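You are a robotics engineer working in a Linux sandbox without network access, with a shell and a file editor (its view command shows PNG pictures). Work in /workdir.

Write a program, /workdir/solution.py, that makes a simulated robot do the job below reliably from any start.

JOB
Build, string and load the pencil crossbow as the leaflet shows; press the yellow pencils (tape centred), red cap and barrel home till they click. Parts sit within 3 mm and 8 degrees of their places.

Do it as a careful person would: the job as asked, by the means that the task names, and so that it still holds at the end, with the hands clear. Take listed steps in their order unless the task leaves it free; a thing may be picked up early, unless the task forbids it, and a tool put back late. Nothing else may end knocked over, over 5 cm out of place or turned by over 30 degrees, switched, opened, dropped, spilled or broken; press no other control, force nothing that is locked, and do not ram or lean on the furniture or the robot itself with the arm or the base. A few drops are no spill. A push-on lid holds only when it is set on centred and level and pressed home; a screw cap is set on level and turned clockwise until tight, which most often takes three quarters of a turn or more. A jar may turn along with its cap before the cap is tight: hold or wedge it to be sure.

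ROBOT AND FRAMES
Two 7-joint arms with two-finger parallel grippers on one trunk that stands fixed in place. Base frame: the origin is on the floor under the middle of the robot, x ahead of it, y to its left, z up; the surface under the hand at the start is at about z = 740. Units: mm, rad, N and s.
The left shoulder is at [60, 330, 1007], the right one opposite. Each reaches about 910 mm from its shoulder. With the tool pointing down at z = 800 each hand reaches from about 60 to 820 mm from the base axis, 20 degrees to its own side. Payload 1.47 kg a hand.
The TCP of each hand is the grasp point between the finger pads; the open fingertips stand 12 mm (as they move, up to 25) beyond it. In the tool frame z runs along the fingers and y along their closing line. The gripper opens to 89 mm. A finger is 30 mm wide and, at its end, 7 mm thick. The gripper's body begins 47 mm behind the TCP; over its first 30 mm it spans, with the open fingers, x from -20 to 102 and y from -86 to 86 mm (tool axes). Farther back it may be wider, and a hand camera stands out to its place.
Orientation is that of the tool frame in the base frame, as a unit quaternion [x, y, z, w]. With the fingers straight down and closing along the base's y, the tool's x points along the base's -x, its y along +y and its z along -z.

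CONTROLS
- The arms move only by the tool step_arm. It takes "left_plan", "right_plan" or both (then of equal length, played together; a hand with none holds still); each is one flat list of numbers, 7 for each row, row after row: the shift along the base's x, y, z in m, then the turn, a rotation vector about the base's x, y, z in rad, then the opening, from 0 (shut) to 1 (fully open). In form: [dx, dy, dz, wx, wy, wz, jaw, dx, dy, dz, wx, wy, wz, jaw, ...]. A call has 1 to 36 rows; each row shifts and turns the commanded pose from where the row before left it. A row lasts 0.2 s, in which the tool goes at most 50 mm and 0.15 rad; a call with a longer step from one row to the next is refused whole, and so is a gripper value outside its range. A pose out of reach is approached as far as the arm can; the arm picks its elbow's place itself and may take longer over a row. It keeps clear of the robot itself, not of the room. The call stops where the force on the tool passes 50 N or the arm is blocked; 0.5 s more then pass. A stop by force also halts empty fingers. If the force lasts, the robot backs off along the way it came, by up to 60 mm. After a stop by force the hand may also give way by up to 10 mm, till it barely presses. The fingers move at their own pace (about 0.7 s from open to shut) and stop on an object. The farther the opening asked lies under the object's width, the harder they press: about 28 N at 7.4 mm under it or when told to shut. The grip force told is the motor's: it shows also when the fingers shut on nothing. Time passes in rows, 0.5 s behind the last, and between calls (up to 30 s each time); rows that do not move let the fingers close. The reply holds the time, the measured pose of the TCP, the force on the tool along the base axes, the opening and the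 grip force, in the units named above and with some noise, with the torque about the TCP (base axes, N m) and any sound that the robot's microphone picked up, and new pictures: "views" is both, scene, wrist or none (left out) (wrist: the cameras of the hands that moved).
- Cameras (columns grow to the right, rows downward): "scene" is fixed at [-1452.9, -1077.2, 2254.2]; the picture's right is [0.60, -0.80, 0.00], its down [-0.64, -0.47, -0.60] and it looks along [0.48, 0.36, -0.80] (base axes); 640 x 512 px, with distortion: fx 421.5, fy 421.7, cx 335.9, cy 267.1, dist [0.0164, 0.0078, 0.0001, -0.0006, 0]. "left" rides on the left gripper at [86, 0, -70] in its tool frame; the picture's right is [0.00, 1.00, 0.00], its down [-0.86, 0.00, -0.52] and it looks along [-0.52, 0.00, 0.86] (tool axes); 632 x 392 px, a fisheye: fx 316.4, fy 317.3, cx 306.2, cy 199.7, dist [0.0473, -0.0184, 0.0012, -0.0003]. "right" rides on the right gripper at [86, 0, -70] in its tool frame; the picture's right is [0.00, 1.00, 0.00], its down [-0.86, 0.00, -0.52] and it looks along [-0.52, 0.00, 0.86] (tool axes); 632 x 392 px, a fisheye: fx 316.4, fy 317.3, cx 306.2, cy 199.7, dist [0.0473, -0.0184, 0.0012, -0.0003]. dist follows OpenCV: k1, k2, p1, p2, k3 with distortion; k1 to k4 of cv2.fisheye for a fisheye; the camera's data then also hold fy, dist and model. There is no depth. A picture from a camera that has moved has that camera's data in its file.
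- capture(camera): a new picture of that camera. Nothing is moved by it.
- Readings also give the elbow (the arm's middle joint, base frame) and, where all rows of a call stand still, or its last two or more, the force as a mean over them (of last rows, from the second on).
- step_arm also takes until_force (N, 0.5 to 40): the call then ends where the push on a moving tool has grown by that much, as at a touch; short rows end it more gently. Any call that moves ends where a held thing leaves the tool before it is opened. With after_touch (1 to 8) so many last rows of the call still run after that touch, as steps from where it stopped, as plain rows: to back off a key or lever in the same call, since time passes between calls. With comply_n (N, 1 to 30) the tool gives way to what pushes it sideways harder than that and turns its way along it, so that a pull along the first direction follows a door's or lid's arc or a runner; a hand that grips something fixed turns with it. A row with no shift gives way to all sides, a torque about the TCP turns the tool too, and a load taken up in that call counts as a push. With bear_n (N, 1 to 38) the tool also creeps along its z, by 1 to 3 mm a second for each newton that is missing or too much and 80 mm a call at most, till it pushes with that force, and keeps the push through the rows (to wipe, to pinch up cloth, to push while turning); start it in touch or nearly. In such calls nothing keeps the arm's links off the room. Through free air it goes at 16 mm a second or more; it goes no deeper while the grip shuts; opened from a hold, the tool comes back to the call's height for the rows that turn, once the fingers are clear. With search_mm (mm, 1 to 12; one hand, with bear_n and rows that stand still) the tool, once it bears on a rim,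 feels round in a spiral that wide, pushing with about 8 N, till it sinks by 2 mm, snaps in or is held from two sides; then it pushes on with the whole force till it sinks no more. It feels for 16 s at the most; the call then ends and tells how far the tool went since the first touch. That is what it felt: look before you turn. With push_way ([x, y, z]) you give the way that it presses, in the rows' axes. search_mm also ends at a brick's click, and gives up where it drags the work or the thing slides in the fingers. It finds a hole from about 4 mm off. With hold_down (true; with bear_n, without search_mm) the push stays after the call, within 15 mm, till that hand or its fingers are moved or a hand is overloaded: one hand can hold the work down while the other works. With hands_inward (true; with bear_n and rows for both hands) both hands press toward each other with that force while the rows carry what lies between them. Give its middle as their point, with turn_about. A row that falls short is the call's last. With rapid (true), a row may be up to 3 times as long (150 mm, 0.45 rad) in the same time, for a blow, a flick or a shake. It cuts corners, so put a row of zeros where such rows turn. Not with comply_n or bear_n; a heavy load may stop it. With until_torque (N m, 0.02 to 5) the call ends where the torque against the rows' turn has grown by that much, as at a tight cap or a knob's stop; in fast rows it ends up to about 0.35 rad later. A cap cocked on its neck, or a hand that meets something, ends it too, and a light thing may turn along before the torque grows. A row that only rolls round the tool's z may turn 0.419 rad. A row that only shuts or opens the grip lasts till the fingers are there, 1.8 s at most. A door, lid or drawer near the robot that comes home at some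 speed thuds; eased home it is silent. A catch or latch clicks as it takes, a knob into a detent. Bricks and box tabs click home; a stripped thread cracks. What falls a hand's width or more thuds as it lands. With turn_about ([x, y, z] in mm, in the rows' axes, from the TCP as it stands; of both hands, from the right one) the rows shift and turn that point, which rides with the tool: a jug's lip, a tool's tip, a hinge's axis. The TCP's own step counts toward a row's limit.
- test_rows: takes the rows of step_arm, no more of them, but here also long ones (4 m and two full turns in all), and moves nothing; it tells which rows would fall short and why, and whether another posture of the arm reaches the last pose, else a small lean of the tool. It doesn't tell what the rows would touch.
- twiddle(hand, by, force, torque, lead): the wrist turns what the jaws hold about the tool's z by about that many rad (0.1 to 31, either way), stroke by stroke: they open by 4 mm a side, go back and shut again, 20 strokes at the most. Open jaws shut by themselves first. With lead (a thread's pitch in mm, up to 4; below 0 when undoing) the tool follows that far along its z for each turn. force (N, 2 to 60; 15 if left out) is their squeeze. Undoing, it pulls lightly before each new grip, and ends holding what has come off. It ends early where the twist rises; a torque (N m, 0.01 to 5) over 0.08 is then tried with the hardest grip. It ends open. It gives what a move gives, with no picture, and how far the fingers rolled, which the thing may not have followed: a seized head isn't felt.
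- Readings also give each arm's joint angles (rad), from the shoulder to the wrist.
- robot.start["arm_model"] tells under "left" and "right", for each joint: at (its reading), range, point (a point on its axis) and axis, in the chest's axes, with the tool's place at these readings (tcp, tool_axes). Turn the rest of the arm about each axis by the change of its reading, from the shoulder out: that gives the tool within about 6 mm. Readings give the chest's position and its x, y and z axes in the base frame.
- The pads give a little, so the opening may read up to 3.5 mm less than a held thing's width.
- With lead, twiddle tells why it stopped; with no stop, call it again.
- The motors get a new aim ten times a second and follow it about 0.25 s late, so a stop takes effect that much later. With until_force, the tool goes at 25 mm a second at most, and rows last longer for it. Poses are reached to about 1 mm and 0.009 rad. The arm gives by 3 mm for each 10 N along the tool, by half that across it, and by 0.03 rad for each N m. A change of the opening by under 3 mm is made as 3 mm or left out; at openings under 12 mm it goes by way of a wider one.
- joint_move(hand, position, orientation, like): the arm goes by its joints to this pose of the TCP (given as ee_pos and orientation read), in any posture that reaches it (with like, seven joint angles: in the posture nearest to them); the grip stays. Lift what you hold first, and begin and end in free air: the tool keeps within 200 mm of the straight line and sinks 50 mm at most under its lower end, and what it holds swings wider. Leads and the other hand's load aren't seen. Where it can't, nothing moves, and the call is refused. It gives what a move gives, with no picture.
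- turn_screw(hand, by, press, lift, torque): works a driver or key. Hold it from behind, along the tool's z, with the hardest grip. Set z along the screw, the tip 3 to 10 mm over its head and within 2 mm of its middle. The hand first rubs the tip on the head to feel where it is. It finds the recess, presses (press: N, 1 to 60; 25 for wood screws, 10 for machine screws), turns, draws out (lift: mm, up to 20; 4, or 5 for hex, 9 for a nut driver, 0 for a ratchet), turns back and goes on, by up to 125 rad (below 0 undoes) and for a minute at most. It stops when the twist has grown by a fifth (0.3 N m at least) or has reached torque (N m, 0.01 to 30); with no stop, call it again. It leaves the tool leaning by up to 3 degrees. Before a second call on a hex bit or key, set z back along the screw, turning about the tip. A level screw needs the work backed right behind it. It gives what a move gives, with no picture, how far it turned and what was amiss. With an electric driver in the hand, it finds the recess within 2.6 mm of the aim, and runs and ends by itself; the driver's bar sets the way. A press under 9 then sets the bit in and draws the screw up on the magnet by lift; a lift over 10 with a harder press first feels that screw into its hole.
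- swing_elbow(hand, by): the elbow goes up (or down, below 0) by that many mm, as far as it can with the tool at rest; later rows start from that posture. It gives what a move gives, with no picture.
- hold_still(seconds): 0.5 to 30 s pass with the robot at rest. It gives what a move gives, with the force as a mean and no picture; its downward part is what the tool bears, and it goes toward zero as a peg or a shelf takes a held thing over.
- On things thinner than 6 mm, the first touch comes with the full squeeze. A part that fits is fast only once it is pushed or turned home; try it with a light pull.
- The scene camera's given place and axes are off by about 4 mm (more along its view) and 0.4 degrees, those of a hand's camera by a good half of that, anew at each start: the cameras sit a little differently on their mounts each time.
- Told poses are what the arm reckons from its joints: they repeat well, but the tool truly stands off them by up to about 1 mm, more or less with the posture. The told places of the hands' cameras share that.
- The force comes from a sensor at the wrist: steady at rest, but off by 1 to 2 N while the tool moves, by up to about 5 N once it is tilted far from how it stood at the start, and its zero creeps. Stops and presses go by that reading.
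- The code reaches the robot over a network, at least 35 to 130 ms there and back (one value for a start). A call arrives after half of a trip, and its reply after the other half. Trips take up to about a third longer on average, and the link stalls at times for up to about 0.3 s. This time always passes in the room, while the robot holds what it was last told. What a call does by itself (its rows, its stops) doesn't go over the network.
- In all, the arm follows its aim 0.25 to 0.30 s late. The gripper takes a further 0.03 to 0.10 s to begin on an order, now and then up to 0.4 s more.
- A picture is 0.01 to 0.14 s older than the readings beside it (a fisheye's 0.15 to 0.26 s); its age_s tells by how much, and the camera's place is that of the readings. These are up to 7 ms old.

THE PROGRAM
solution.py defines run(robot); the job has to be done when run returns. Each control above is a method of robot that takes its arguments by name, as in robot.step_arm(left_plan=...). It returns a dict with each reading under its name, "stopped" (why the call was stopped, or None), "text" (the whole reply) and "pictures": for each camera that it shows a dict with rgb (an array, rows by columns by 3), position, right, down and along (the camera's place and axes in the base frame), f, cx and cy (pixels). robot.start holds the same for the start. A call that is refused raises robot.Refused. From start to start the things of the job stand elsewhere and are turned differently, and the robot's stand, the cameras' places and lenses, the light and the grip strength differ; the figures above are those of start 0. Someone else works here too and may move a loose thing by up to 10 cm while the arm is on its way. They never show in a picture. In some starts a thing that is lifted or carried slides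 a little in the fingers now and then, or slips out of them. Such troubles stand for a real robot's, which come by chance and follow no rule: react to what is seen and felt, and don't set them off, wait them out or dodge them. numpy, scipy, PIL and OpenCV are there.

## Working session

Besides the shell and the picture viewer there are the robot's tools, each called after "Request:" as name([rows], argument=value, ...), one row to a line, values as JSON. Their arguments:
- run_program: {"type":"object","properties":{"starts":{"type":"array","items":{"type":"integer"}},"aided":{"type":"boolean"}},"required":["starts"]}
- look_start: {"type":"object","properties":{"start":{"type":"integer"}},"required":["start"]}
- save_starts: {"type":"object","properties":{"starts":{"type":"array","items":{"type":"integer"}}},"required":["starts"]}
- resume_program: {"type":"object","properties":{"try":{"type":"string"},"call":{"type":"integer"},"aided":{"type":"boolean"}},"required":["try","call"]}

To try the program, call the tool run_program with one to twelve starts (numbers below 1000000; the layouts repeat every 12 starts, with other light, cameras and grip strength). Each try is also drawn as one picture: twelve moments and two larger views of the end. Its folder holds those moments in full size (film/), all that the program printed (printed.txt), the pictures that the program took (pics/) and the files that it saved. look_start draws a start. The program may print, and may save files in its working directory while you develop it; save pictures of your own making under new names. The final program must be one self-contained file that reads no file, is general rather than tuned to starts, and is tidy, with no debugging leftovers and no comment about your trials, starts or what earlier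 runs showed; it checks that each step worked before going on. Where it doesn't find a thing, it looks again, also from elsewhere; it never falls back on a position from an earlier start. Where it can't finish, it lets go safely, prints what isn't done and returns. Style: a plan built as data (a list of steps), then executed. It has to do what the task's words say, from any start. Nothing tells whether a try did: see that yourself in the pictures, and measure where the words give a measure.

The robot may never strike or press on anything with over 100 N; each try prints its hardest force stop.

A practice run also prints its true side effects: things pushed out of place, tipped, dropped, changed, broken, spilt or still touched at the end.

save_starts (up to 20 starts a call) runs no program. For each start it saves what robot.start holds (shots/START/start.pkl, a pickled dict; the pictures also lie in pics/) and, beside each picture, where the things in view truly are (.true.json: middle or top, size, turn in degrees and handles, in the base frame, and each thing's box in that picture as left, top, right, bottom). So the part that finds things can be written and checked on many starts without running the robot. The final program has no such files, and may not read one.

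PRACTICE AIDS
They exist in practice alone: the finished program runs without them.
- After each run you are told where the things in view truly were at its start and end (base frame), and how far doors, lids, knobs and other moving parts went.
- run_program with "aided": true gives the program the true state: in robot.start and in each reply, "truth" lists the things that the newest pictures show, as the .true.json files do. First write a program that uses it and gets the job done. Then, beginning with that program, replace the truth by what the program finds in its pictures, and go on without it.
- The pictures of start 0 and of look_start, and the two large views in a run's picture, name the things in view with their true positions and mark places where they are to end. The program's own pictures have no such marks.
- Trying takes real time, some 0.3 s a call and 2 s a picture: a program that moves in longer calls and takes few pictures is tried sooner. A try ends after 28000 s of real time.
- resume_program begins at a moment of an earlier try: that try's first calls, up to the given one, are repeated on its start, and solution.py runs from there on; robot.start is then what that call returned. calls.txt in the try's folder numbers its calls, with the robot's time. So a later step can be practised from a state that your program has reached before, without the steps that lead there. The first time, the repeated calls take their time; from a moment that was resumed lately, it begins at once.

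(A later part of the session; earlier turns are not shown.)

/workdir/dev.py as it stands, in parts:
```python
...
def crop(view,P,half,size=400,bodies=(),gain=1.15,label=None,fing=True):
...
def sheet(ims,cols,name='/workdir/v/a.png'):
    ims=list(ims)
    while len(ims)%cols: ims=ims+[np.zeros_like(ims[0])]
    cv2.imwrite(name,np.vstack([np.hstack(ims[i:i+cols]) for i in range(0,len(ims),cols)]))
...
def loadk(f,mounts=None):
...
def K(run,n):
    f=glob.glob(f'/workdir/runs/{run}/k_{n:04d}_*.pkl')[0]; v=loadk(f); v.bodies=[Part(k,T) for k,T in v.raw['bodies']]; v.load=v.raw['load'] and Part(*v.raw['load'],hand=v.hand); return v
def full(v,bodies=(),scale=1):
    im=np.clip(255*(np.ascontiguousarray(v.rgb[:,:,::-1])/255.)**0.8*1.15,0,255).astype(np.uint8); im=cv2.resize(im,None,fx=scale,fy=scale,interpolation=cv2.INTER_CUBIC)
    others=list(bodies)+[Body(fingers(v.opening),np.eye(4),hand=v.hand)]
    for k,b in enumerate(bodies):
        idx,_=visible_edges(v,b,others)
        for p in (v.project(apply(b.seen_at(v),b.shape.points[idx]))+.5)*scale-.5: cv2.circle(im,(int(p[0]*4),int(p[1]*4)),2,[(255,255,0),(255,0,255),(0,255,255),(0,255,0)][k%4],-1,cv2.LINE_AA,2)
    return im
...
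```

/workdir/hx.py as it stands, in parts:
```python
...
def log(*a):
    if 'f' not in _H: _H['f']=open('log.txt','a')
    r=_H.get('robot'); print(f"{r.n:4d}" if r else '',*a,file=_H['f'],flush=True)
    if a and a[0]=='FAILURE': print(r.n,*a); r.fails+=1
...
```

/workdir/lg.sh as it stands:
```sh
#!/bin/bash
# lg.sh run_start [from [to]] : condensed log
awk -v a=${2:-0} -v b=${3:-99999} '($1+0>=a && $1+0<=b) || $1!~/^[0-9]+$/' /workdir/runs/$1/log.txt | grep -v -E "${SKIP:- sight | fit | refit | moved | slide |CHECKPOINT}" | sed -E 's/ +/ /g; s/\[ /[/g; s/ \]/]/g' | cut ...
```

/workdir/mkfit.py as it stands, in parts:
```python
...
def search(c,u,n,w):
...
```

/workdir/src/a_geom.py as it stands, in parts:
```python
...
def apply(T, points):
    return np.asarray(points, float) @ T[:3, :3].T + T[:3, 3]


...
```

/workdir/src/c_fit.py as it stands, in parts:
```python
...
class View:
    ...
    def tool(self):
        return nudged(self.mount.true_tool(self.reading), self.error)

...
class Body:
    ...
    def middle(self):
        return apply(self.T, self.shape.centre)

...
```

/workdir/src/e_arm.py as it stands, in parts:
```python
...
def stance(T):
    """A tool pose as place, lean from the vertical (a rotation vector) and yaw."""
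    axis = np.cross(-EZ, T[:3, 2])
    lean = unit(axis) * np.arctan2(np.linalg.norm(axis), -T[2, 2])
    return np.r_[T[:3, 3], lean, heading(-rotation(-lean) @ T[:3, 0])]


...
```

```bash
cd /workdir && export OMP_NUM_THREADS=1 && sed -n '70,200p' dev.py | grep -E "^def " ; cat > /tmp/q.py <<'EOF'
from dev import *
ims=[]
for n in ('0778_lastlook','0794_comb','0797_comb','0811_study','0835_study','0839_lastlook','0855_comb','0858_comb','0867_study'):
    v=loadk(f'/workdir/runs/032_start163/k_{n}.pkl'); im=v.rgb[:,:,::-1].copy(); cv2.putText(im,n,(5,20),0,0.7,(0,0,255),2); ims.append(im)
sheet(ims,3)
EOF
PYTHONPATH=. python /tmp/q.py
```

```text
def tpose(t): return shift(*t['centre'])@turn(EZ,t['yaw'] or 0)
def loadcal(s):
def rel(A,B):
def log(*a): print(*a) if VERB else None
def K(run,n):
def full(v,bodies=(),scale=1):
def held(v,half=30,size=330,over=True):
def KS(run,a,b,tag='*'):
def TR(v,kind): return [t for t in v.raw['truth'] if NAMES[kind] in t['name']]
def TRUTH(p): return ''Traceback (most recent call last):
  File "/tmp/q.py", line 1, in <module>
    from dev import *
  File "/workdir/dev.py", line 5, in <module>
    exec(compile(open(_f).read(),_f,'exec'),globals())
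    ~~~~^^^^^^^^^^^^^^^^^^^^^^^^^^^^^^^^^^^^^^^^^^^^^^
  File "/workdir/src/a_geom.py", line 10, in <module>
    import cv2
ModuleNotFoundError: No module named 'cv2'
```

View /workdir/v/a.png

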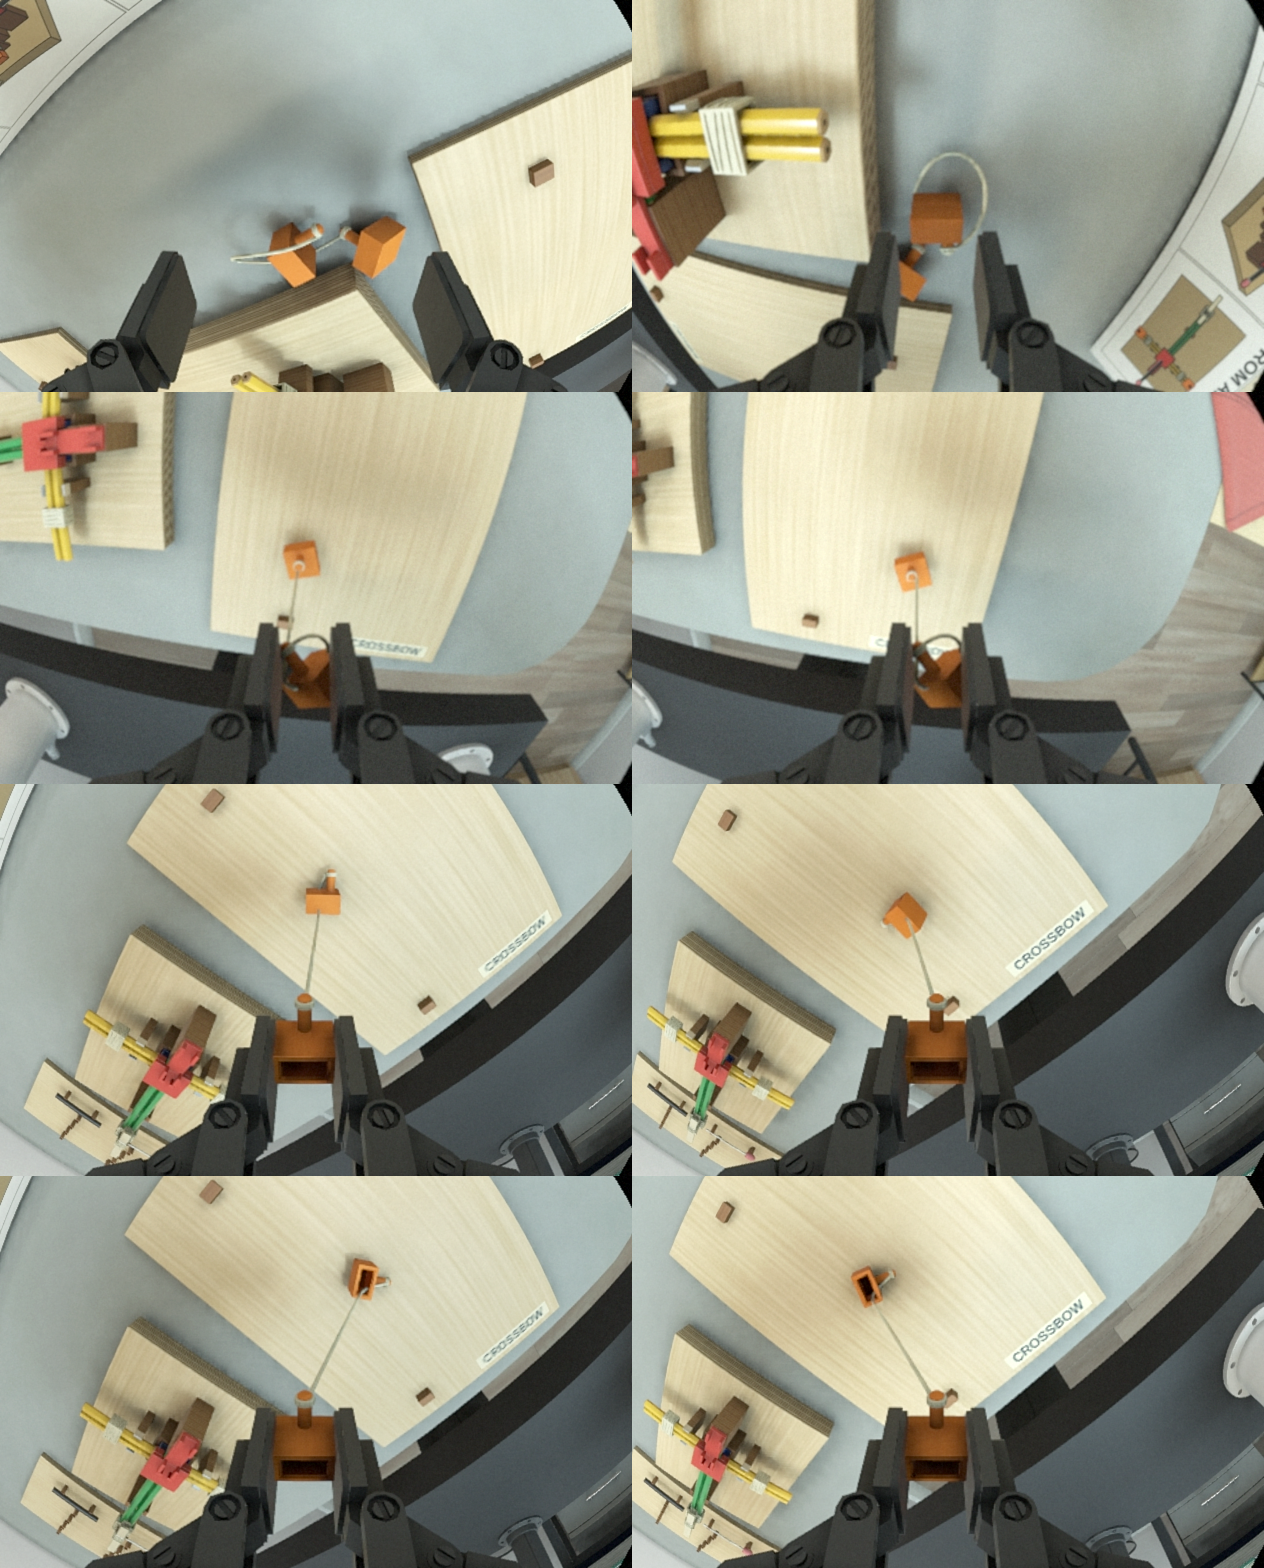

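```bash
cd /workdir && export OMP_NUM_THREADS=1 && cp /tmp/q.py q.py && python q.py
```

```text
(no output)
```

View /workdir/v/a.png

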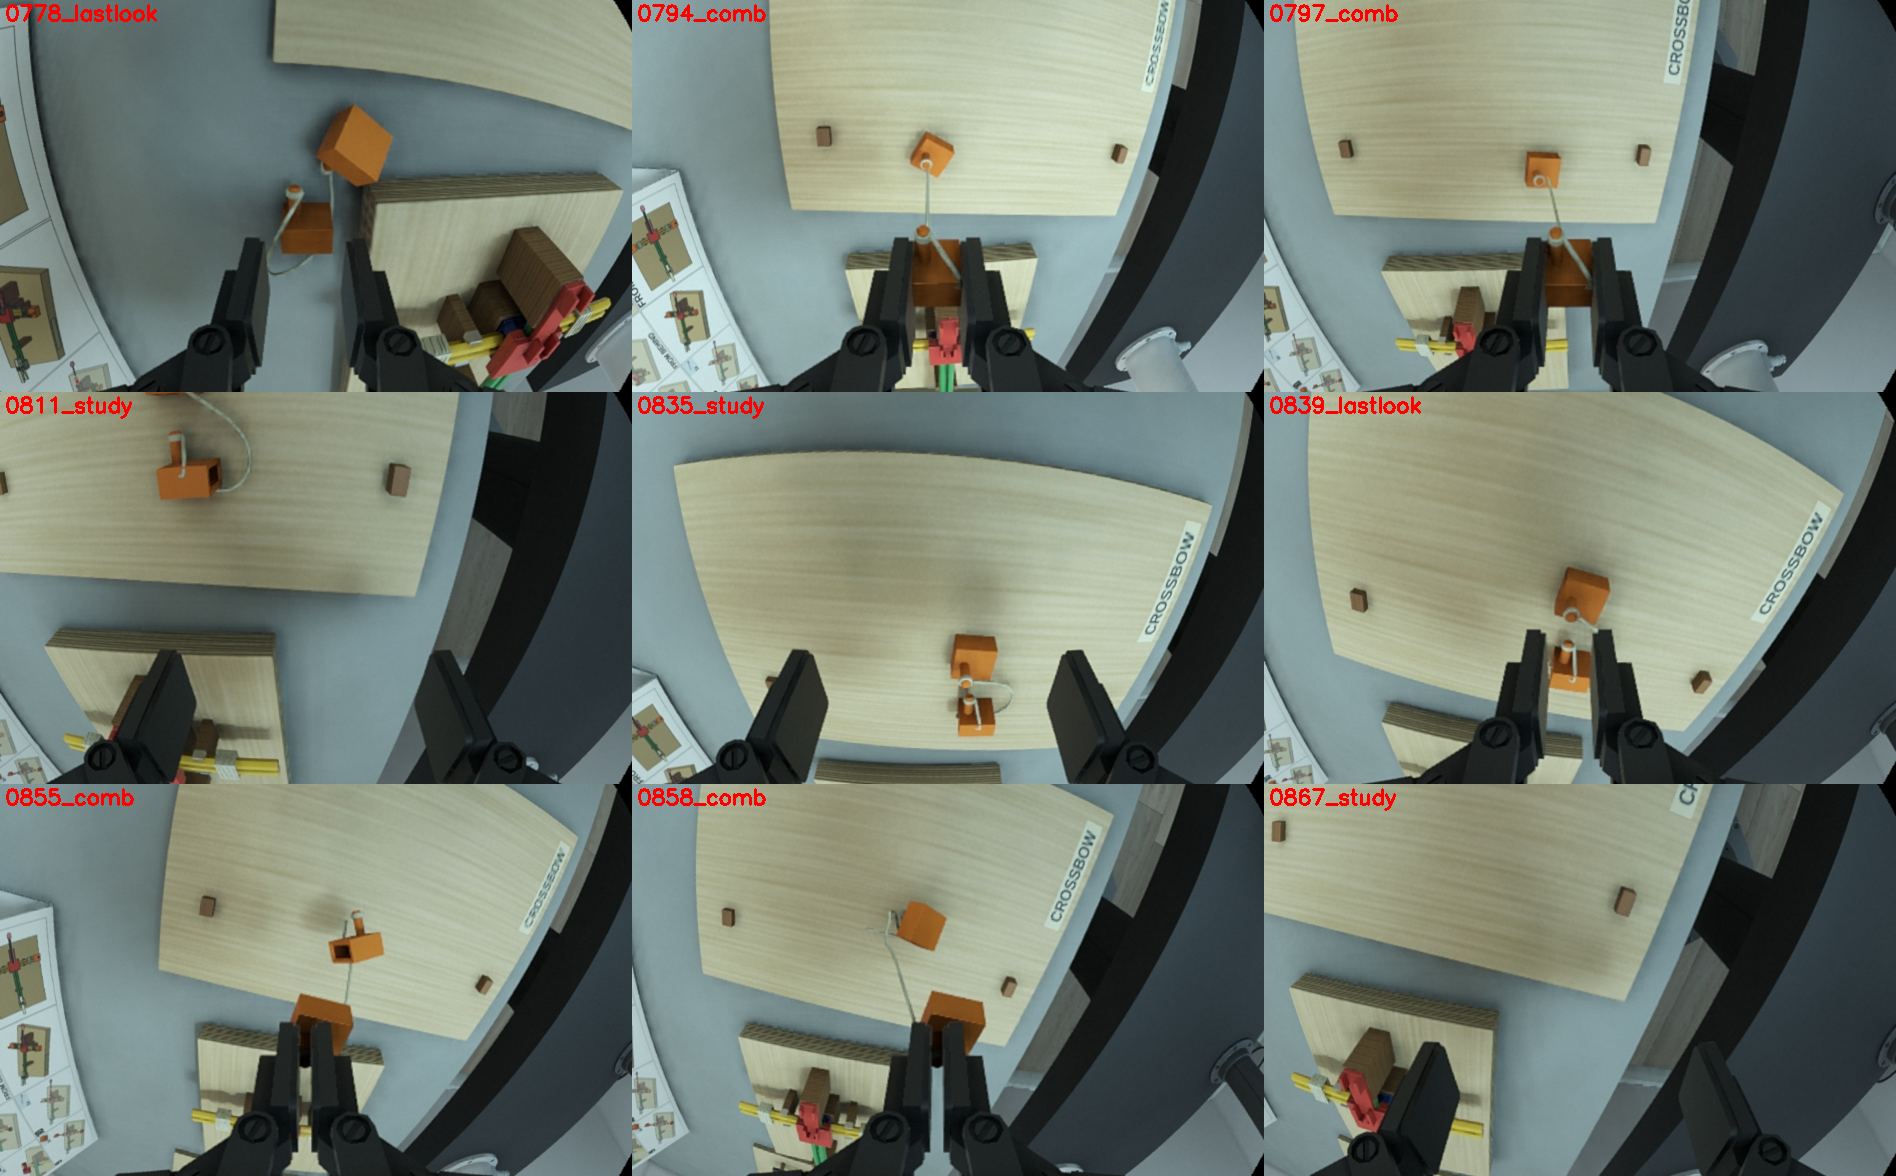

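```bash
cd /workdir && export SKIP=" sight | fit | refit | moved | slide |CHECKPOINT|head pan"; ./lg.sh 032_start156 424 660 | cut -c1-150; echo; ./lg.sh 032_start158 335 600 | cut -c1-150; echo; ./lg.sh 032_start162 95 205| cut -c1-150
```

```text
 424 lowered [0.24 0.25 7.72 -0.03 0.06 -0.08] touch
 424 FAILURE the cap does not go down into its seat lay
 424 STEP lay cap 1 536.2
 434 lowered [-0.39 0.07 3.59 0. 0. 0.] touch
 448 studied cap [308.95 -163.05 757.56] tilt 0.0 yaw -94.0 0.78 
 456 verify first green pencil [0.5 -0.05 -0.29 0. -0.11 -0.31] [0.8, 0.8] [1.84, 1.84] 
 462 verify second green pencil [1.62 0.21 1.39 -0. 0.13 0.3] [0.64, 0.68] [1.7, 1.75] 
 462 choose cap 4148 1804 58 6 right cost 1.25 w 34.2 open 45.2 drop 0.0 tip [0. 0. 0.6] lean 0>0 yaw -94>-94 seatcost 0.0
 467 last look [0.17 0.22 -0. -0.03 0.05 0.09] 0.79 0.78
 474 picked [0.35 0.75 0.19 -0.4 0.26 -0.07] opening 34.5 width 34.2 force [-0.3 -0.1 -0.6]
 480 in hand [0.63 0.01 -0.08 -0.02 -0.1 0.02] 0.73 slid [1.93 -0.01 -1.34 -0.01 -0.8 0.04] 0.75 
 487 lowered [0. 0.23 0.99 0.05 -0.02 -0.27] touch
 496 verify cap [0.06 0.03 1.41 0.29 -0.17 -0.14] [0.78, 0.78] [2.02, 2.03] 
 502 verify first green pencil [0.07 0.06 0.32 0. -0.14 -0.34] [0.84, 0.82] [1.87, 1.85] 
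 508 verify second green pencil [-13.38 -0.26 1.65 -0. -0.2 0.39] [0.65, 0.66] [1.59, 1.76] 
 508 STEP lay cap 2 635.4
 521 studied cap [386.03 120.4 811.34] tilt 0.0 yaw -94.0 0.74 
 527 verify first green pencil [0.35 -0.02 -0.22 -0. 0.11 -0.46] [0.74, 0.74] [1.72, 1.72] 
 527 choose cap 4148 1878 66 10 left cost 1.22 w 34.2 open 45.2 drop 0.0 tip [0. 0. 2.1] lean 0>0 yaw -120>-94 seatcost 0.0
 527 choose cap 7956 85839 347 374 left cost 1.29 w 34.2 open 45.2 drop 0.0 tip [0. 0. 2.1] lean 0>0 yaw 86>60 seatcost 0.0
 532 last look [-0.13 0.31 -0. 0.05 -0.04 -0.11] 0.73 0.74
 539 picked [0.3 0.24 -0.02 -0. -0. 0.13] opening 34.5 width 34.2 force [0.1 -0.4 1.1]
 550 lowered [0.01 0.13 1.04 0.14 -0.21 0.26] touch
 561 studied green [387.99 201.5 804.68] tilt 0.5 yaw 86.6 0.6 
 567 verify first green pencil [0.2 0.04 0.05 -0. 0.05 -0.32] [0.78, 0.78] [1.84, 1.84] 
 573 verify second green pencil [-0.08 -0.03 0.57 -0. -0.47 0.73] [0.54, 0.53] [1.63, 1.62] 
 579 verify first green pencil [0.26 0.06 0.07 -0. 0.06 -0.32] [0.75, 0.75] [1.81, 1.81] 
 592 studied cap [309.71 -162.9 757.69] tilt 0.0 yaw -119.7 0.79 
 592 choose cap 4148 1886 57 9 left cost 1.18 w 34.2 open 45.2 drop 0.0 tip [0. 0. 0.6] lean 0>0 yaw 60>86 seatcost 0.0
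 601 last look [-0.38 0.24 0. 0.07 -0.09 -0.13] 0.7 0.79
 608 picked [0.29 -0.15 0.22 -0.1 -0.06 0.33] opening 34.5 width 34.2 force [0.2 -0.5 1.]
 614 in hand [-0.01 0.07 -0.15 -0.02 -0.12 -0.] 0.6 slid [0.58 0.07 0.38 -0.02 -0.23 0.01] 0.57 
 621 lowered [-0.6 0.2 1.04 0.21 0.12 -0.06] touch
 630 verify cap [-0.61 0.36 1.11 0.13 -0.1 -0.05] [0.76, 0.76] [2.15, 2.15] 
 636 verify first green pencil [0.25 0.13 0.19 -0. 0.04 -0.32] [0.77, 0.77] [1.82, 1.82] 
 642 verify second green pencil [0.81 -0.24 1.57 -0. -0.25 0.29] [0.58, 0.59] [1.64, 1.66] 
 642 STEP press cap 0 792.5
 653 pressed 27 [0.79 0.62 0.2 0.22 -0.02 -0.07] [-1. -0.6 4.5] 0
 654 pressed 34 [0.71 0.93 1.2 0.22 -0.02 -0.07] [-1.1 0.3 5.7] 1

 337 last look [-0.75 0.29 0. -0. 0.08 -0.06] 0.57 0.76
 344 picked [-0.25 -0.28 0.41 -0.14 0.18 0.03] opening 8.0 width 8 force [0.3 0.1 -0.2]
 350 in hand [-0.08 0.06 0.02 0. 0.02 0.05] 0.28 slid [-1.02 0.06 0.94 0. 0.66 0.04] 0.35 
 350 FAILURE the green does not sit in the fingers as it should lay>sight_load
 350 STEP lay second green pencil 1 421.0
 356 lowered [0.24 0.3 0.12 0. 0. 0.] touch
 369 studied green [371.73 -282.25 752.64] tilt 0.1 yaw 87.4 0.84 
 377 verify first green pencil [-0.22 -0.21 -0.07 -0. 0.02 0.29] [0.79, 0.79] [2.05, 2.05] 
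 377 choose green 2400 2015 817 60 right cost 2.66 w 8 open 19 drop 8.0 tip [15. 0. -3.] lean 0>0 yaw 87>88 seatcost 0.0
 382 last look [-0.49 0.62 -0. 0.02 0.02 -0.07] 0.8 0.84
 389 picked [-0.44 -0.07 -0.32 -0.15 -0.13 -0.14] opening 8.0 width 8 force [0.8 0.2 0.4]
 395 in hand [-0.15 0.1 0.05 -0. 0.03 0.09] 0.57 slid [-0.03 0.1 0.5 -0. -0.17 0.09] 0.58 
 402 lowered [-0.53 0.98 -1.32 -0.09 0.1 -0.38] None
 411 verify second green pencil [-0.38 0.38 0.29 0. 0.1 0.04] [0.87, 0.87] [2.1, 2.1] 
 417 verify first green pencil [-0.35 0.13 0.12 0. 0.11 0.1] [0.87, 0.87] [2.07, 2.07] 
 417 STEP lay cap 0 497.5
 427 studied cap [337.81 -422.92 747.83] tilt 0.0 yaw -28.1 0.67 
 427 choose cap 4148 1290 23 4 right cost 1.51 w 34.2 open 45.2 drop 0.0 tip [0. 0. 2.1] lean 0>0 yaw 152>88 seatcost 0.0
 431 last look [0.43 -0.02 0. 0.04 -0.05 0.1] 0.74 0.67
 438 picked [0.06 -0.26 0.3 -0.08 0.14 -0.07] opening 34.5 width 34.2 force [0.2 0.4 -0.5]
 442 # 529.0 {'stopped': 'stopped in row 7 (right hand): the held thing left the tool; the commanded pose is now the measured one'}
 442 FAILURE the cap slipped out of the fingers lay>carry_over>travel><genexpr>>glide><genexpr>>follow>check_load
 442 STEP lay cap 1 529.0
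 461 studied cap [401.25 -237.8 758.15] tilt 0.0 yaw -58.0 0.68 
 469 verify first green pencil [-0.27 0.18 -0.08 -0. 0.11 0.14] [0.73, 0.73] [1.79, 1.79] 
 475 verify second green pencil [-0.33 0.44 0.21 -0. 0.2 0.11] [0.74, 0.74] [1.79, 1.79] 
 475 choose cap 4148 1689 32 10 left cost 1.16 w 34.2 open 45.2 drop 0.0 tip [0. 0. 0.6] lean 0>0 yaw 122>88 seatcost 0.0
 483 last look [0.29 0.38 -0. 0.03 -0.1 -0.23] 0.68 0.68
 490 picked [-0.03 -1. 0.67 -0. -0. -0.08] opening 34.8 width 34.2 force [0.6 0.5 -0.4]
 496 in hand [1.43 0. 0.05 -0.01 0.2 0.03] 0.55 slid [2.32 0.03 0.88 -0.01 1.51 0.05] 0.53 
 503 lowered [-1.23 -0.23 8.21 -0.01 0.02 -0.07] touch
 510 lowered [0.44 0.53 3.92 0.08 -0.22 0.33] touch
 517 lowered [0.98 0.26 8.22 -0.16 -0.31 0.09] touch
 524 lowered [0.52 -0.51 3.42 -0.33 -0.31 0.09] touch
 530 lowered [-2.85 -0.01 8.5 -0.1 0.26 -0.07] touch
 537 lowered [-0.24 -0.05 8.11 0.07 0.11 -0.07] touch
 544 lowered [-0.18 0.05 8.32 0.08 -0.22 -0.07] touch
 544 FAILURE the cap does not go down into its seat lay
 544 STEP lay cap 2 649.7
 553 lowered [0.23 0.09 2.67 0.17 -0.16 0.08] touch
 569 studied cap [373.86 -280.61 757.33] tilt 0.0 yaw -92.3 0.76 
 577 verify first green pencil [-0.18 -0.01 -0.08 -0. 0.09 -0.27] [0.76, 0.76] [1.83, 1.84] 
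 583 verify second green pencil [-0.13 0.3 0.14 0. 0.01 -0.26] [0.7, 0.7] [1.75, 1.76] 
 583 choose cap 4148 1639 71 10 right cost 1.27 w 34.2 open 45.2 drop 0.0 tip [0. 0. 2.1] lean 0>0 yaw -92>-92 seatcost 0.0
 588 last look [0.56 0.42 -0. -0.02 0.07 -0.05] 0.79 0.76
 595 picked [-0.22 -0.19 -0.39 -0.08 0.24 -0.23] opening 34.5 width 34.2 force [0.7 0.5 -0.3]

 101 last look [0.09 0.11 -0.04 -0.03 -0.11 0.04] 0.68 0.68
 107 picked [-1.02 0.37 0.09 -0.06 0. 0.04] opening 28.4 width 28 force [0.4 0. 0.5]
 113 in hand [-0.57 0.03 -0.11 -0.02 -0.09 -0.03] 0.55 slid [-2.82 0.07 -2.19 -0.03 -1.05 -0.04] 0.65 
 119 lowered [0.28 0.2 4.39 0.01 -0.05 0.14] touch
 126 lowered [0.29 -0.48 4.79 0.01 -0.05 0.14] touch
 133 lowered [0.32 0.44 4.29 0.08 -0.14 0.05] touch
 140 lowered [0.12 0.58 4.89 0.05 -0.14 -0.43] touch
 147 lowered [-0.07 -0.08 5.19 0.08 -0.13 -0.03] touch
 154 lowered [-0.07 0.65 3.59 0.21 -0.13 -0.53] touch
 161 lowered [-0.03 -0.39 4.48 -0.48 -0.22 0.17] touch
 161 FAILURE the saddle does not go down into its seat lay
 161 STEP lay saddle 1 230.9
 171 lowered [0.42 0.35 0.66 -0.07 0.08 0.17] touch
 187 studied saddle [371.74 -161.39 758.76] tilt 0.0 yaw -90.2 0.61 
 187 choose saddle 700 1468 48 25 right cost 1.15 w 28 open 39 drop 0.0 tip [0. 0. 7.25] lean 0>0 yaw -90>-91 seatcost 0.0
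 193 last look [0.72 0.7 0. 0. 0.06 -0.03] 0.74 0.61
 200 picked [-0.33 0.28 0.48 0.16 -0.16 -0.36] opening 28.0 width 28 force [-0.1 -0.2 0.4]
```

```bash
cd /workdir && export SKIP=" sight | fit | refit | slide |CHECKPOINT|head pan"; ./lg.sh 032_start165 0 130 | cut -c1-150;  ./lg.sh 032_start165 0 99999 | grep -E "STEP|FAIL|verify.*band|held|stood|heard" | cut -c1-150 | sed -n '18,90p'
```

```text
 0 STEP lay saddle 0 0.0
 32 furniture jig [481.56 128.99 773.85] -81.1 0.31
 32 furniture rack [456.74 425.46 753.25] -82.0 0.5
 32 furniture tray [450.69 -154.69 749.7] -89.8 0.37
 32 furniture leaflet [854.45 139.19 872.] 4.9 0.33
 78 calibrated 0.21 [array([-4.5 , 2.45, 4.89, 0. , 0. , 0. , 0.01, 4.82, 2.62, -0.52, -0.75, 0.84]), array([-3.14, 1.56, -1.11, 0.01, 0.01, -0.02, -0
 78 FAILURE the jig was not made out survey>calibrate
 78 STEP lay saddle 1 86.3
 109 furniture jig [537.73 185.4 773.85] -90.2 0.41
 109 furniture rack [456.55 425.33 753.25] -82.0 0.51
 109 furniture tray [450.66 -154.76 749.7] -89.8 0.37
 109 furniture leaflet [854.53 141.79 872.] 5.1 0.36
 576 STEP thread_on left band 0 736.7
 611 held [-0.25 -0.02 -0.45 -0.99 -0.87 0.03] [1.7 -4.4 26.8]
 662 verify left band [-1.59 0.33 0.06 0.24 -0.32 -0.65] [0.5, 0.79] [1.11, 1.61] 
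 662 STEP thread_on peg 0 853.1
 702 held [0.16 0.5 -0.23 1.62 -0.97 0.32] [3.4 2.3 24.9]
 750 STEP straighten right tip 0 984.8
 798 stood (array([6.54, 22.02, 14.91]), 0, 48, np.float64(0.79), '')
 827 STEP lay barrel 0 1119.0
 873 STEP press barrel 0 1183.8
 884 # 1203.0 {'heard': 'snap'}
 892 STEP first_tip right tip 0 1209.9
 937 held [-0.76 -0.65 0.03 -1.46 1.55 -0.03] [2.4 -2. 26.4]
 984 STEP confirm right band 0 1359.8
 990 verify right band [1.03 -0.31 0.03 0.15 -1.07 -0.] [0.81, 0.81] [1.6, 1.59] 
 990 STEP second_tip left tip 0 1364.5
1068 held [0.31 -0.84 0.05 -1.45 0.26 0.69] [2.1 -2.7 26.5]
1115 STEP confirm left band 0 1563.5
1121 verify left band [-2.71 -0.05 -0.27 0.09 1.55 0.2] [0.52, 0.79] [1.11, 1.54] 
1127 verify left band [-2.75 0.03 -0.43 -0.58 0.37 0.38] [0.59, 0.79] [1.2, 1.58] 
1146 held [0.28 -1.06 -0.02 -1.39 -0.08 1.03] [1.3 -3.6 25.8]
1174 verify left band [-2.69 -0.14 -0.08 -0.19 0.38 -0.09] [0.55, 0.84] [1.14, 1.66] 
1190 held [-0.17 -1. -0.43 -1.5 0.05 0.9] [2.6 -3.3 26.3]
1209 verify left band [-0.36 0.14 -0.17 0.14 -0.59 -0.32] [0.76, 0.77] [1.57, 1.57] 
1209 FAILURE the left band had moved out of its place confirm
1209 STEP confirm left band 1 1705.1
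1289 held [-0.96 -0.78 -0.01 -1.03 1.83 0.43] [2.3 -1.7 29.6]
1308 stood (array([19.7 , -3.89, 14.7]), 0, -76, np.float64(0.74), '')
1362 held [-0.04 -0.55 -0.14 -1.14 1.89 0.45] [2.7 -1.9 29.2]
1447 held [-0.52 -0.56 -0.22 -1.51 1.75 0.34] [2.9 -2.9 28.9]
1466 stood (array([-6.91, 5.33, 14.47]), 1, 71, np.float64(0.83), '')
1525 held [-0.88 -0.7 0.08 -1.5 1.75 0.34] [2.2 -1.6 29.4]
1652 held [0.06 -1.07 0.2 -1.68 -0.33 0.72] [1.4 -4.9 29.]
1709 verify left band [-0.22 0.02 0.03 -0.28 0.39 0.48] [0.8, 0.8] [1.55, 1.55] 
1709 STEP check_string left tip 0 2521.7
1715 STEP load dart 0 2526.2
1794 STEP confirm right tip 0 2630.3
1804 STEP confirm peg 0 2643.3
```

```bash
cd /workdir && ls runs | sed 's/_start.*//' | uniq -c | tail -12 | tr '\n' ' '; cat > q.py <<'EOF'
import re,glob,numpy as np,collections
np.set_printoptions(suppress=True,precision=2,linewidth=170)
R=collections.defaultdict(list)
vec=lambda s:np.array(s.split(),float)
for f in sorted(glob.glob('runs/02[4-9]_*/log.txt')+glob.glob('runs/03[01]_*/log.txt')):
    kind=None
    for l in open(f):
        m=re.search(r'choose (\w+) .* (left|right) cost.* lean (\d+)>(\d+) yaw (-?\d+)>(-?\d+)',l)
        if m: kind,hand,lean,yaw=m[1],m[2],int(m[4]),int(m[6])
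        m=re.search(r'last look \[(.*?)\]',l)
        if m: ll=vec(m[1])
        m=re.search(r'in hand \[(.*?)\] ([\d.]+) slid \[(.*?)\] ([\d.]+) ERR \[(.*?)\] true yaw (\S+)',l)
        if m and kind in('cap','saddle','band','tip','peg'):
            d,s,e=vec(m[1]),vec(m[3]),vec(m[5])
            if np.linalg.norm(e)>6: continue
            R[kind].append((f[5:17],hand,lean,yaw,d,float(m[2]),s,float(m[4]),e,float(m[6]),ll))
rows=[]
for r in R['cap']:
    ax=np.array([np.cos(np.radians(r[9])),np.sin(np.radians(r[9]))]); ex=r[8][:2]@ax; ey=r[8][:2]@[-ax[1],ax[0]]
    same=np.cos(np.radians(r[3]-r[9]))>0
    rows.append((same,r[4][0],ex,ex-r[4][0],ey,r[8][2],r[5],r[10][0]))
    print(r[0],r[1],'lean',r[2],'same' if same else 'rev ','moved %.2f post %.2f prior %.2f  ey %.2f ez %.2f score %.2f lastlook %.2f'%rows[-1][1:])
rows=np.array(rows)
for s in (0,1): k=rows[rows[:,0]==s]; print(s,len(k),k.mean(0),k.std(0))
EOF
python q.py
```

```text
      1 021       1 022      12 023      10 024      12 025       1 026      12 027       1 028       1 029       1 030      12 031      12 032 024_start110 right lean 0 same moved -0.23 post 0.26 prior 0.49  ey 0.02 ez -0.06 score 0.75 lastlook 1.14
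024_start111 right lean 0 same moved 0.40 post 0.09 prior -0.31  ey -0.69 ez 0.54 score 0.71 lastlook 0.25
024_start112 right lean 0 same moved -0.35 post 0.61 prior 0.96  ey -0.03 ez 0.75 score 0.71 lastlook 0.35
024_start113 right lean 0 rev  moved -0.41 post -0.92 prior -0.51  ey 0.01 ez -0.38 score 0.57 lastlook 0.53
024_start115 left lean 0 same moved 0.24 post 0.90 prior 0.66  ey -0.33 ez 0.68 score 0.72 lastlook 0.32
024_start116 right lean 0 same moved 0.15 post 1.34 prior 1.19  ey -0.25 ez 0.54 score 0.73 lastlook -0.28
024_start117 right lean 7 rev  moved 0.07 post -0.81 prior -0.88  ey 0.47 ez 0.39 score 0.67 lastlook 0.10
024_start118 right lean 7 same moved 0.21 post 0.72 prior 0.51  ey -0.04 ez 0.31 score 0.75 lastlook -0.19
025_start120 right lean 0 same moved -0.02 post 0.33 prior 0.35  ey 0.16 ez 0.47 score 0.72 lastlook -0.05
025_start121 right lean 0 same moved -0.03 post 1.09 prior 1.12  ey 0.24 ez 0.49 score 0.73 lastlook -0.16
025_start122 right lean 0 rev  moved -0.31 post -0.79 prior -0.48  ey -0.08 ez 0.46 score 0.67 lastlook -0.00
025_start123 right lean 0 rev  moved 0.09 post 0.41 prior 0.32  ey -0.40 ez 0.72 score 0.65 lastlook 0.24
025_start124 right lean 0 same moved 0.25 post 0.88 prior 0.63  ey -0.34 ez 0.43 score 0.73 lastlook 0.17
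025_start125 right lean 0 rev  moved -0.05 post 1.09 prior 1.14  ey 0.75 ez 0.37 score 0.60 lastlook 0.07
025_start126 right lean 0 rev  moved 0.37 post 0.99 prior 0.62  ey -0.05 ez 0.65 score 0.55 lastlook -0.09
025_start127 left lean 0 same moved -1.23 post -0.07 prior 1.16  ey 0.00 ez 2.86 score 0.47 lastlook 0.71
025_start128 right lean 0 same moved 0.08 post -0.16 prior -0.24  ey -0.67 ez 0.27 score 0.73 lastlook 0.09
025_start129 right lean 0 same moved 0.03 post 0.09 prior 0.06  ey 0.07 ez 0.25 score 0.72 lastlook 0.59
025_start130 right lean 7 same moved 0.26 post 0.61 prior 0.35  ey 0.37 ez 0.53 score 0.78 lastlook -0.01
025_start131 right lean 8 same moved 0.33 post 0.80 prior 0.47  ey 0.40 ez 0.32 score 0.72 lastlook -0.05
027_start132 right lean 0 same moved 0.77 post 0.71 prior -0.06  ey 0.43 ez 0.26 score 0.72 lastlook -0.50
027_start132 left lean 0 same moved 0.39 post 1.38 prior 0.99  ey -0.14 ez -0.10 score 0.73 lastlook 0.58
027_start132 left lean 15 rev  moved -0.10 post -0.07 prior 0.03  ey -0.15 ez 0.29 score 0.58 lastlook -0.23
027_start132 left lean 0 rev  moved -0.48 post -0.34 prior 0.14  ey 0.78 ez 0.24 score 0.63 lastlook -0.26
027_start132 left lean 0 rev  moved -0.22 post -0.32 prior -0.10  ey -0.36 ez 0.06 score 0.60 lastlook -0.07
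027_start133 right lean 0 same moved 0.30 post 0.67 prior 0.37  ey 0.17 ez -0.63 score 0.74 lastlook 0.09
027_start134 right lean 0 rev  moved 0.82 post -1.01 prior -1.83  ey 0.24 ez 0.52 score 0.62 lastlook -0.11
027_start135 right lean 0 same moved 0.30 post 0.26 prior -0.04  ey 0.64 ez 0.63 score 0.74 lastlook 0.14
027_start136 right lean 0 same moved -0.10 post 0.29 prior 0.39  ey -0.14 ez 0.81 score 0.70 lastlook -0.43
027_start137 right lean 0 rev  moved 0.36 post -0.92 prior -1.28  ey -0.58 ez -0.61 score 0.58 lastlook -0.35
027_start138 right lean 0 rev  moved -0.19 post 0.27 prior 0.46  ey 0.68 ez 0.51 score 0.56 lastlook 0.52
027_start139 left lean 0 same moved -0.35 post 0.28 prior 0.63  ey -0.89 ez -0.13 score 0.77 lastlook 0.41
027_start140 right lean 0 same moved 0.53 post 0.26 prior -0.27  ey -0.58 ez -0.03 score 0.77 lastlook -0.06
027_start141 right lean 0 rev  moved 0.23 post -0.44 prior -0.67  ey -0.10 ez -0.21 score 0.63 lastlook -0.45
027_start142 right lean 7 same moved 0.22 post 0.07 prior -0.15  ey 0.40 ez 0.92 score 0.78 lastlook -0.06
027_start143 right lean 15 same moved 0.97 post -0.65 prior -1.62  ey -0.67 ez 0.58 score 0.66 lastlook -0.65
031_start144 right lean 0 same moved 0.42 post 0.81 prior 0.39  ey -0.47 ez -0.55 score 0.69 lastlook -0.04
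031_start145 right lean 0 same moved 1.03 post 0.74 prior -0.29  ey -0.21 ez -1.05 score 0.74 lastlook 0.28
031_start145 right lean 0 same moved 1.17 post 0.76 prior -0.41  ey 0.29 ez -0.04 score 0.77 lastlook 0.31
031_start146 right lean 0 rev  moved -0.00 post -0.20 prior -0.20  ey -0.13 ez -0.14 score 0.59 lastlook 0.27
031_start147 right lean 0 rev  moved -0.15 post -0.68 prior -0.53  ey -0.50 ez 0.65 score 0.64 lastlook 0.10
031_start148 right lean 0 same moved 0.08 post -0.22 prior -0.30  ey 0.87 ez 0.20 score 0.69 lastlook 0.06
031_start149 right lean 0 rev  moved -0.65 post -0.33 prior 0.32  ey -0.49 ez 0.06 score 0.66 lastlook 0.16
031_start150 right lean 0 rev  moved 0.60 post 0.83 prior 0.23  ey -0.26 ez 0.72 score 0.60 lastlook 0.39
031_start150 right lean 0 same moved 0.18 post 0.70 prior 0.52  ey 0.19 ez -0.52 score 0.78 lastlook 1.02
031_start150 left lean 0 rev  moved 1.76 post 1.94 prior 0.18  ey 0.25 ez 2.60 score 0.63 lastlook 0.04
031_start150 right lean 0 same moved -1.90 post -1.71 prior 0.19  ey 0.30 ez 2.03 score 0.49 lastlook 0.71
031_start151 left lean 0 same moved 0.41 post 0.97 prior 0.56  ey -0.59 ez -0.30 score 0.74 lastlook 0.33
031_start152 right lean 0 same moved 0.02 post 0.12 prior 0.10  ey 0.10 ez 0.14 score 0.71 lastlook 0.09
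031_start152 right lean 0 same moved 0.55 post -0.05 prior -0.60  ey -0.05 ez 0.64 score 0.73 lastlook 0.12
031_start152 right lean 0 same moved 0.35 post 0.03 prior -0.32  ey -0.39 ez 0.27 score 0.76 lastlook 0.30
031_start152 right lean 0 same moved 0.18 post 0.04 prior -0.14  ey 0.41 ez -0.19 score 0.75 lastlook 0.36
031_start153 right lean 0 same moved -0.13 post 0.05 prior 0.18  ey -0.69 ez 0.06 score 0.75 lastlook 0.28
031_start154 right lean 7 same moved 0.51 post 0.30 prior -0.21  ey -0.11 ez 0.36 score 0.80 lastlook -0.17
031_start155 right lean 7 same moved -0.09 post 0.14 prior 0.23  ey -0.38 ez 1.41 score 0.65 lastlook -0.60
031_start155 right lean 0 same moved 0.32 post 1.02 prior 0.70  ey 0.13 ez 0.07 score 0.70 lastlook 0.55
0 18 [ 0.    0.1  -0.07 -0.17  0.    0.38  0.61  0.05] [0.   0.54 0.81 0.7  0.42 0.66 0.04 0.27]
1 38 [ 1.    0.16  0.38  0.22 -0.07  0.35  0.72  0.16] [0.   0.53 0.56 0.56 0.41 0.68 0.06 0.39]
```

```bash
cd /workdir && export SKIP=" sight | fit |CHECKPOINT|head pan"; ./lg.sh 032_start156 300 385 | cut -c1-150;  ./lg.sh 032_start156 448 496 | cut -c1-150; cat > q.py <<'EOF'
from dev import *
ims=[]
for n in (378,480,614):
    v=K('032_start156',n); ims.append(full(v))
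for n in (459,462,508):
    v=K('032_start156',n); ims.append(full(v))
sheet(ims,3)
EOF
sed -n '/^def K(/,/^def KS/p' dev.py; python q.py
```

```text
 305 refit rack 0.72 1255
 305 moved rack [-0.02 0.23 0. 0. 0. -0.01]
 305 studied green [383.55 456.88 763.89] tilt 0.0 yaw 1.8 0.83 
 305 choose green 2400 1400 364 146 left cost 2.32 w 8 open 19 drop 8.0 tip [15. 0. -3.5] lean 0>0 yaw -178>86 seatcost 0.0
 311 last look [-1.07 0.1 0. 0. 0.05 -0.03] 0.63 0.83
 318 picked [-0.59 -0.48 0.14 -0.33 -0.16 -0.22] opening 8.1 width 8 force [-0.1 0. 0.8]
 324 refit jig 0.74 355
 324 moved jig [-0.22 -0.12 -0. 0. 0. -0.01]
 324 in hand [-0.05 0.06 0.02 0. 0. 0.06] 0.36 slid [-1.76 -0.16 5.78 0. 11.06 -0.02] 0.44 
 331 lowered [0.75 0.21 -0.2 -0.01 0.32 0.] None
 340 refit jig 0.79 898
 340 moved jig [0.31 0.2 -0. 0. -0. -0.]
 340 verify second green pencil [0.17 -0.36 2.05 0. -0.12 0.02] [0.56, 0.59] [1.61, 1.72] 
 346 refit jig 0.76 920
 346 moved jig [-0.03 -0.09 -0. 0. -0. -0.01]
 346 verify first green pencil [0.27 0.3 0.14 0. 0.05 0.03] [0.79, 0.79] [1.91, 1.92] 
 346 STEP lay cap 0 436.9
 359 refit tray 0.59 565
 359 moved tray [0.43 0.05 0. -0. 0. -0.03]
 359 studied cap [550.57 -159.91 754.11] tilt 19.8 yaw 111.4 0.66 
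 359 choose cap 4148 1171 177 3 right cost 3.11 w 34.2 open 45.2 drop 0.0 tip [0. 0. 3.6] lean 20>0 yaw 111>-94 seatcost 0.0
 365 last look [-0.18 -0.06 0.02 0.05 -0.08 -0.15] 0.83 0.66
 372 picked [0.31 0.11 0.02 -0.2 0.32 -0.03] opening 34.8 width 34.2 force [-0.5 0.1 -0.7]
 378 refit jig 0.8 313
 378 moved jig [0.46 -0.6 -0. 0. 0. -0.11]
 378 in hand [-0.16 0.13 -0.17 -0.03 0.23 0.01] 0.64 slid [-0.18 0.15 -0.37 -0.04 0.57 0.] 0.62 
 385 lowered [-0.28 0.44 6.72 0.21 0.15 0.17] touch
 448 refit tray 0.73 320
 448 moved tray [0.2 0.48 0. -0. -0. -0.01]
 448 studied cap [308.95 -163.05 757.56] tilt 0.0 yaw -94.0 0.78 
 456 refit jig 0.78 1136
 456 moved jig [-0.15 0.08 -0. 0. 0. -0.04]
 456 verify first green pencil [0.5 -0.05 -0.29 0. -0.11 -0.31] [0.8, 0.8] [1.84, 1.84] 
 462 refit jig 0.81 1122
 462 moved jig [-0.12 -0.03 -0. 0. 0. 0.01]
 462 verify second green pencil [1.62 0.21 1.39 -0. 0.13 0.3] [0.64, 0.68] [1.7, 1.75] 
 462 choose cap 4148 1804 58 6 right cost 1.25 w 34.2 open 45.2 drop 0.0 tip [0. 0. 0.6] lean 0>0 yaw -94>-94 seatcost 0.0
 467 last look [0.17 0.22 -0. -0.03 0.05 0.09] 0.79 0.78
 474 picked [0.35 0.75 0.19 -0.4 0.26 -0.07] opening 34.5 width 34.2 force [-0.3 -0.1 -0.6]
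 480 refit jig 0.79 322
 480 moved jig [0.15 -0.18 -0. 0. -0. 0.06]
 480 in hand [0.63 0.01 -0.08 -0.02 -0.1 0.02] 0.73 slid [1.93 -0.01 -1.34 -0.01 -0.8 0.04] 0.75 
 487 lowered [0. 0.23 0.99 0.05 -0.02 -0.27] touch
 496 refit jig 0.78 780
 496 moved jig [-0.29 0.27 -0. -0. 0. -0.05]
 496 verify cap [0.06 0.03 1.41 0.29 -0.17 -0.14] [0.78, 0.78] [2.02, 2.03] 
def K(run,n):
    f=glob.glob(f'/workdir/runs/{run}/k_{n:04d}_*.pkl')[0]; v=loadk(f); v.bodies=[Part(k,T) for k,T in v.raw['bodies']]; v.load=v.raw['load'] and Part(*v.raw['load'],hand=v.hand); return v
def full(v,bodies=(),scale=1):
    im=np.clip(255*(np.ascontiguousarray(v.rgb[:,:,::-1])/255.)**0.8*1.15,0,255).astype(np.uint8); im=cv2.resize(im,None,fx=scale,fy=scale,interpolation=cv2.INTER_CUBIC)
    others=list(bodies)+[Body(fingers(v.opening),np.eye(4),hand=v.hand)]
    for k,b in enumerate(bodies):
        idx,_=visible_edges(v,b,others)
        for p in (v.project(apply(b.seen_at(v),b.shape.points[idx]))+.5)*scale-.5: cv2.circle(im,(int(p[0]*4),int(p[1]*4)),2,[(255,255,0),(255,0,255),(0,255,255),(0,255,0)][k%4],-1,cv2.LINE_AA,2)
    return im
def held(v,half=30,size=330,over=True):
    return crop(v,apply(v.tool(),[0,0,fingertip(v.opening)-5]),half,size,[v.load] if over and v.load else [])
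def KS(run,a,b,tag='*'):
```

View /workdir/v/a.png

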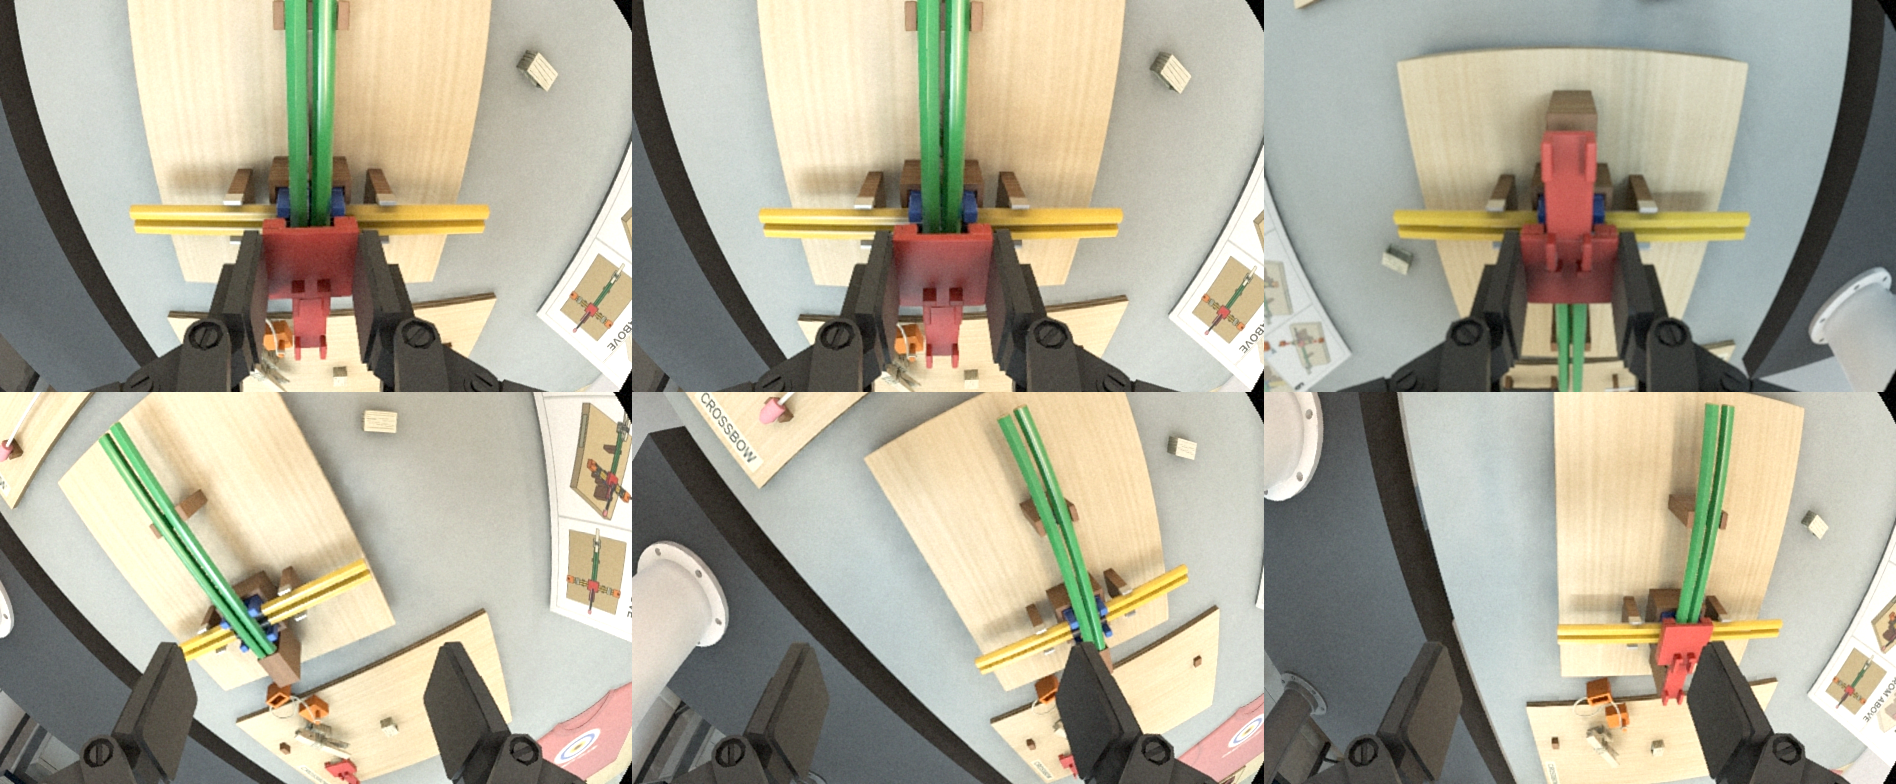

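```bash
cd /workdir && cat > q.py <<'EOF'
from dev import *
ims=[]
for n,P,h in ((778,(562,70,752),45),(829,(400,-70,760),50),(835,(400,-70,760),50),(839,(400,-75,760),45)):
    v=K('032_start163',n); ims.append(crop(v,P,h,480))
for n in (794,797,855,858):
    v=K('032_start163',n); ims.append(crop(v,apply(v.tool(),[10,0,55]),55,480)); print(n,stance(v.tool()),v.opening)
sheet(ims,4)
for n in (867,870):
    v=K('032_start163',n); print(n,stance(v.tool()),[(b.kind,b.middle()) for b in v.bodies if b.kind in('tip','tray')])
EOF
python q.py
```

```text
794 [465.84 -42.89 900.05   0.01   0.08  -0.    92.28] 18.0
797 [368.84 -47.39 900.75  -0.     0.08   0.    92.26] 17.5
855 [464.74 -51.89 900.75   0.02   0.01  -0.   104.2 ] 5.5
858 [369.44 -76.39 900.45   0.01   0.01  -0.   104.17] 5.5
867 [322.04  -0.29 856.75   0.     0.    -0.   104.12] [('tray', array([423.8 , -90.95, 749.7 ])), ('tip', array([ 428.68, -110.34,  762.93])), ('tip', array([406.68, -22.43, 786.78]))]
870 [472.54  36.51 857.75  -0.    -0.     0.   104.14] [('tray', array([423.8 , -90.95, 749.7 ])), ('tip', array([ 428.68, -110.34,  762.93])), ('tip', array([406.68, -22.43, 786.78]))]
```

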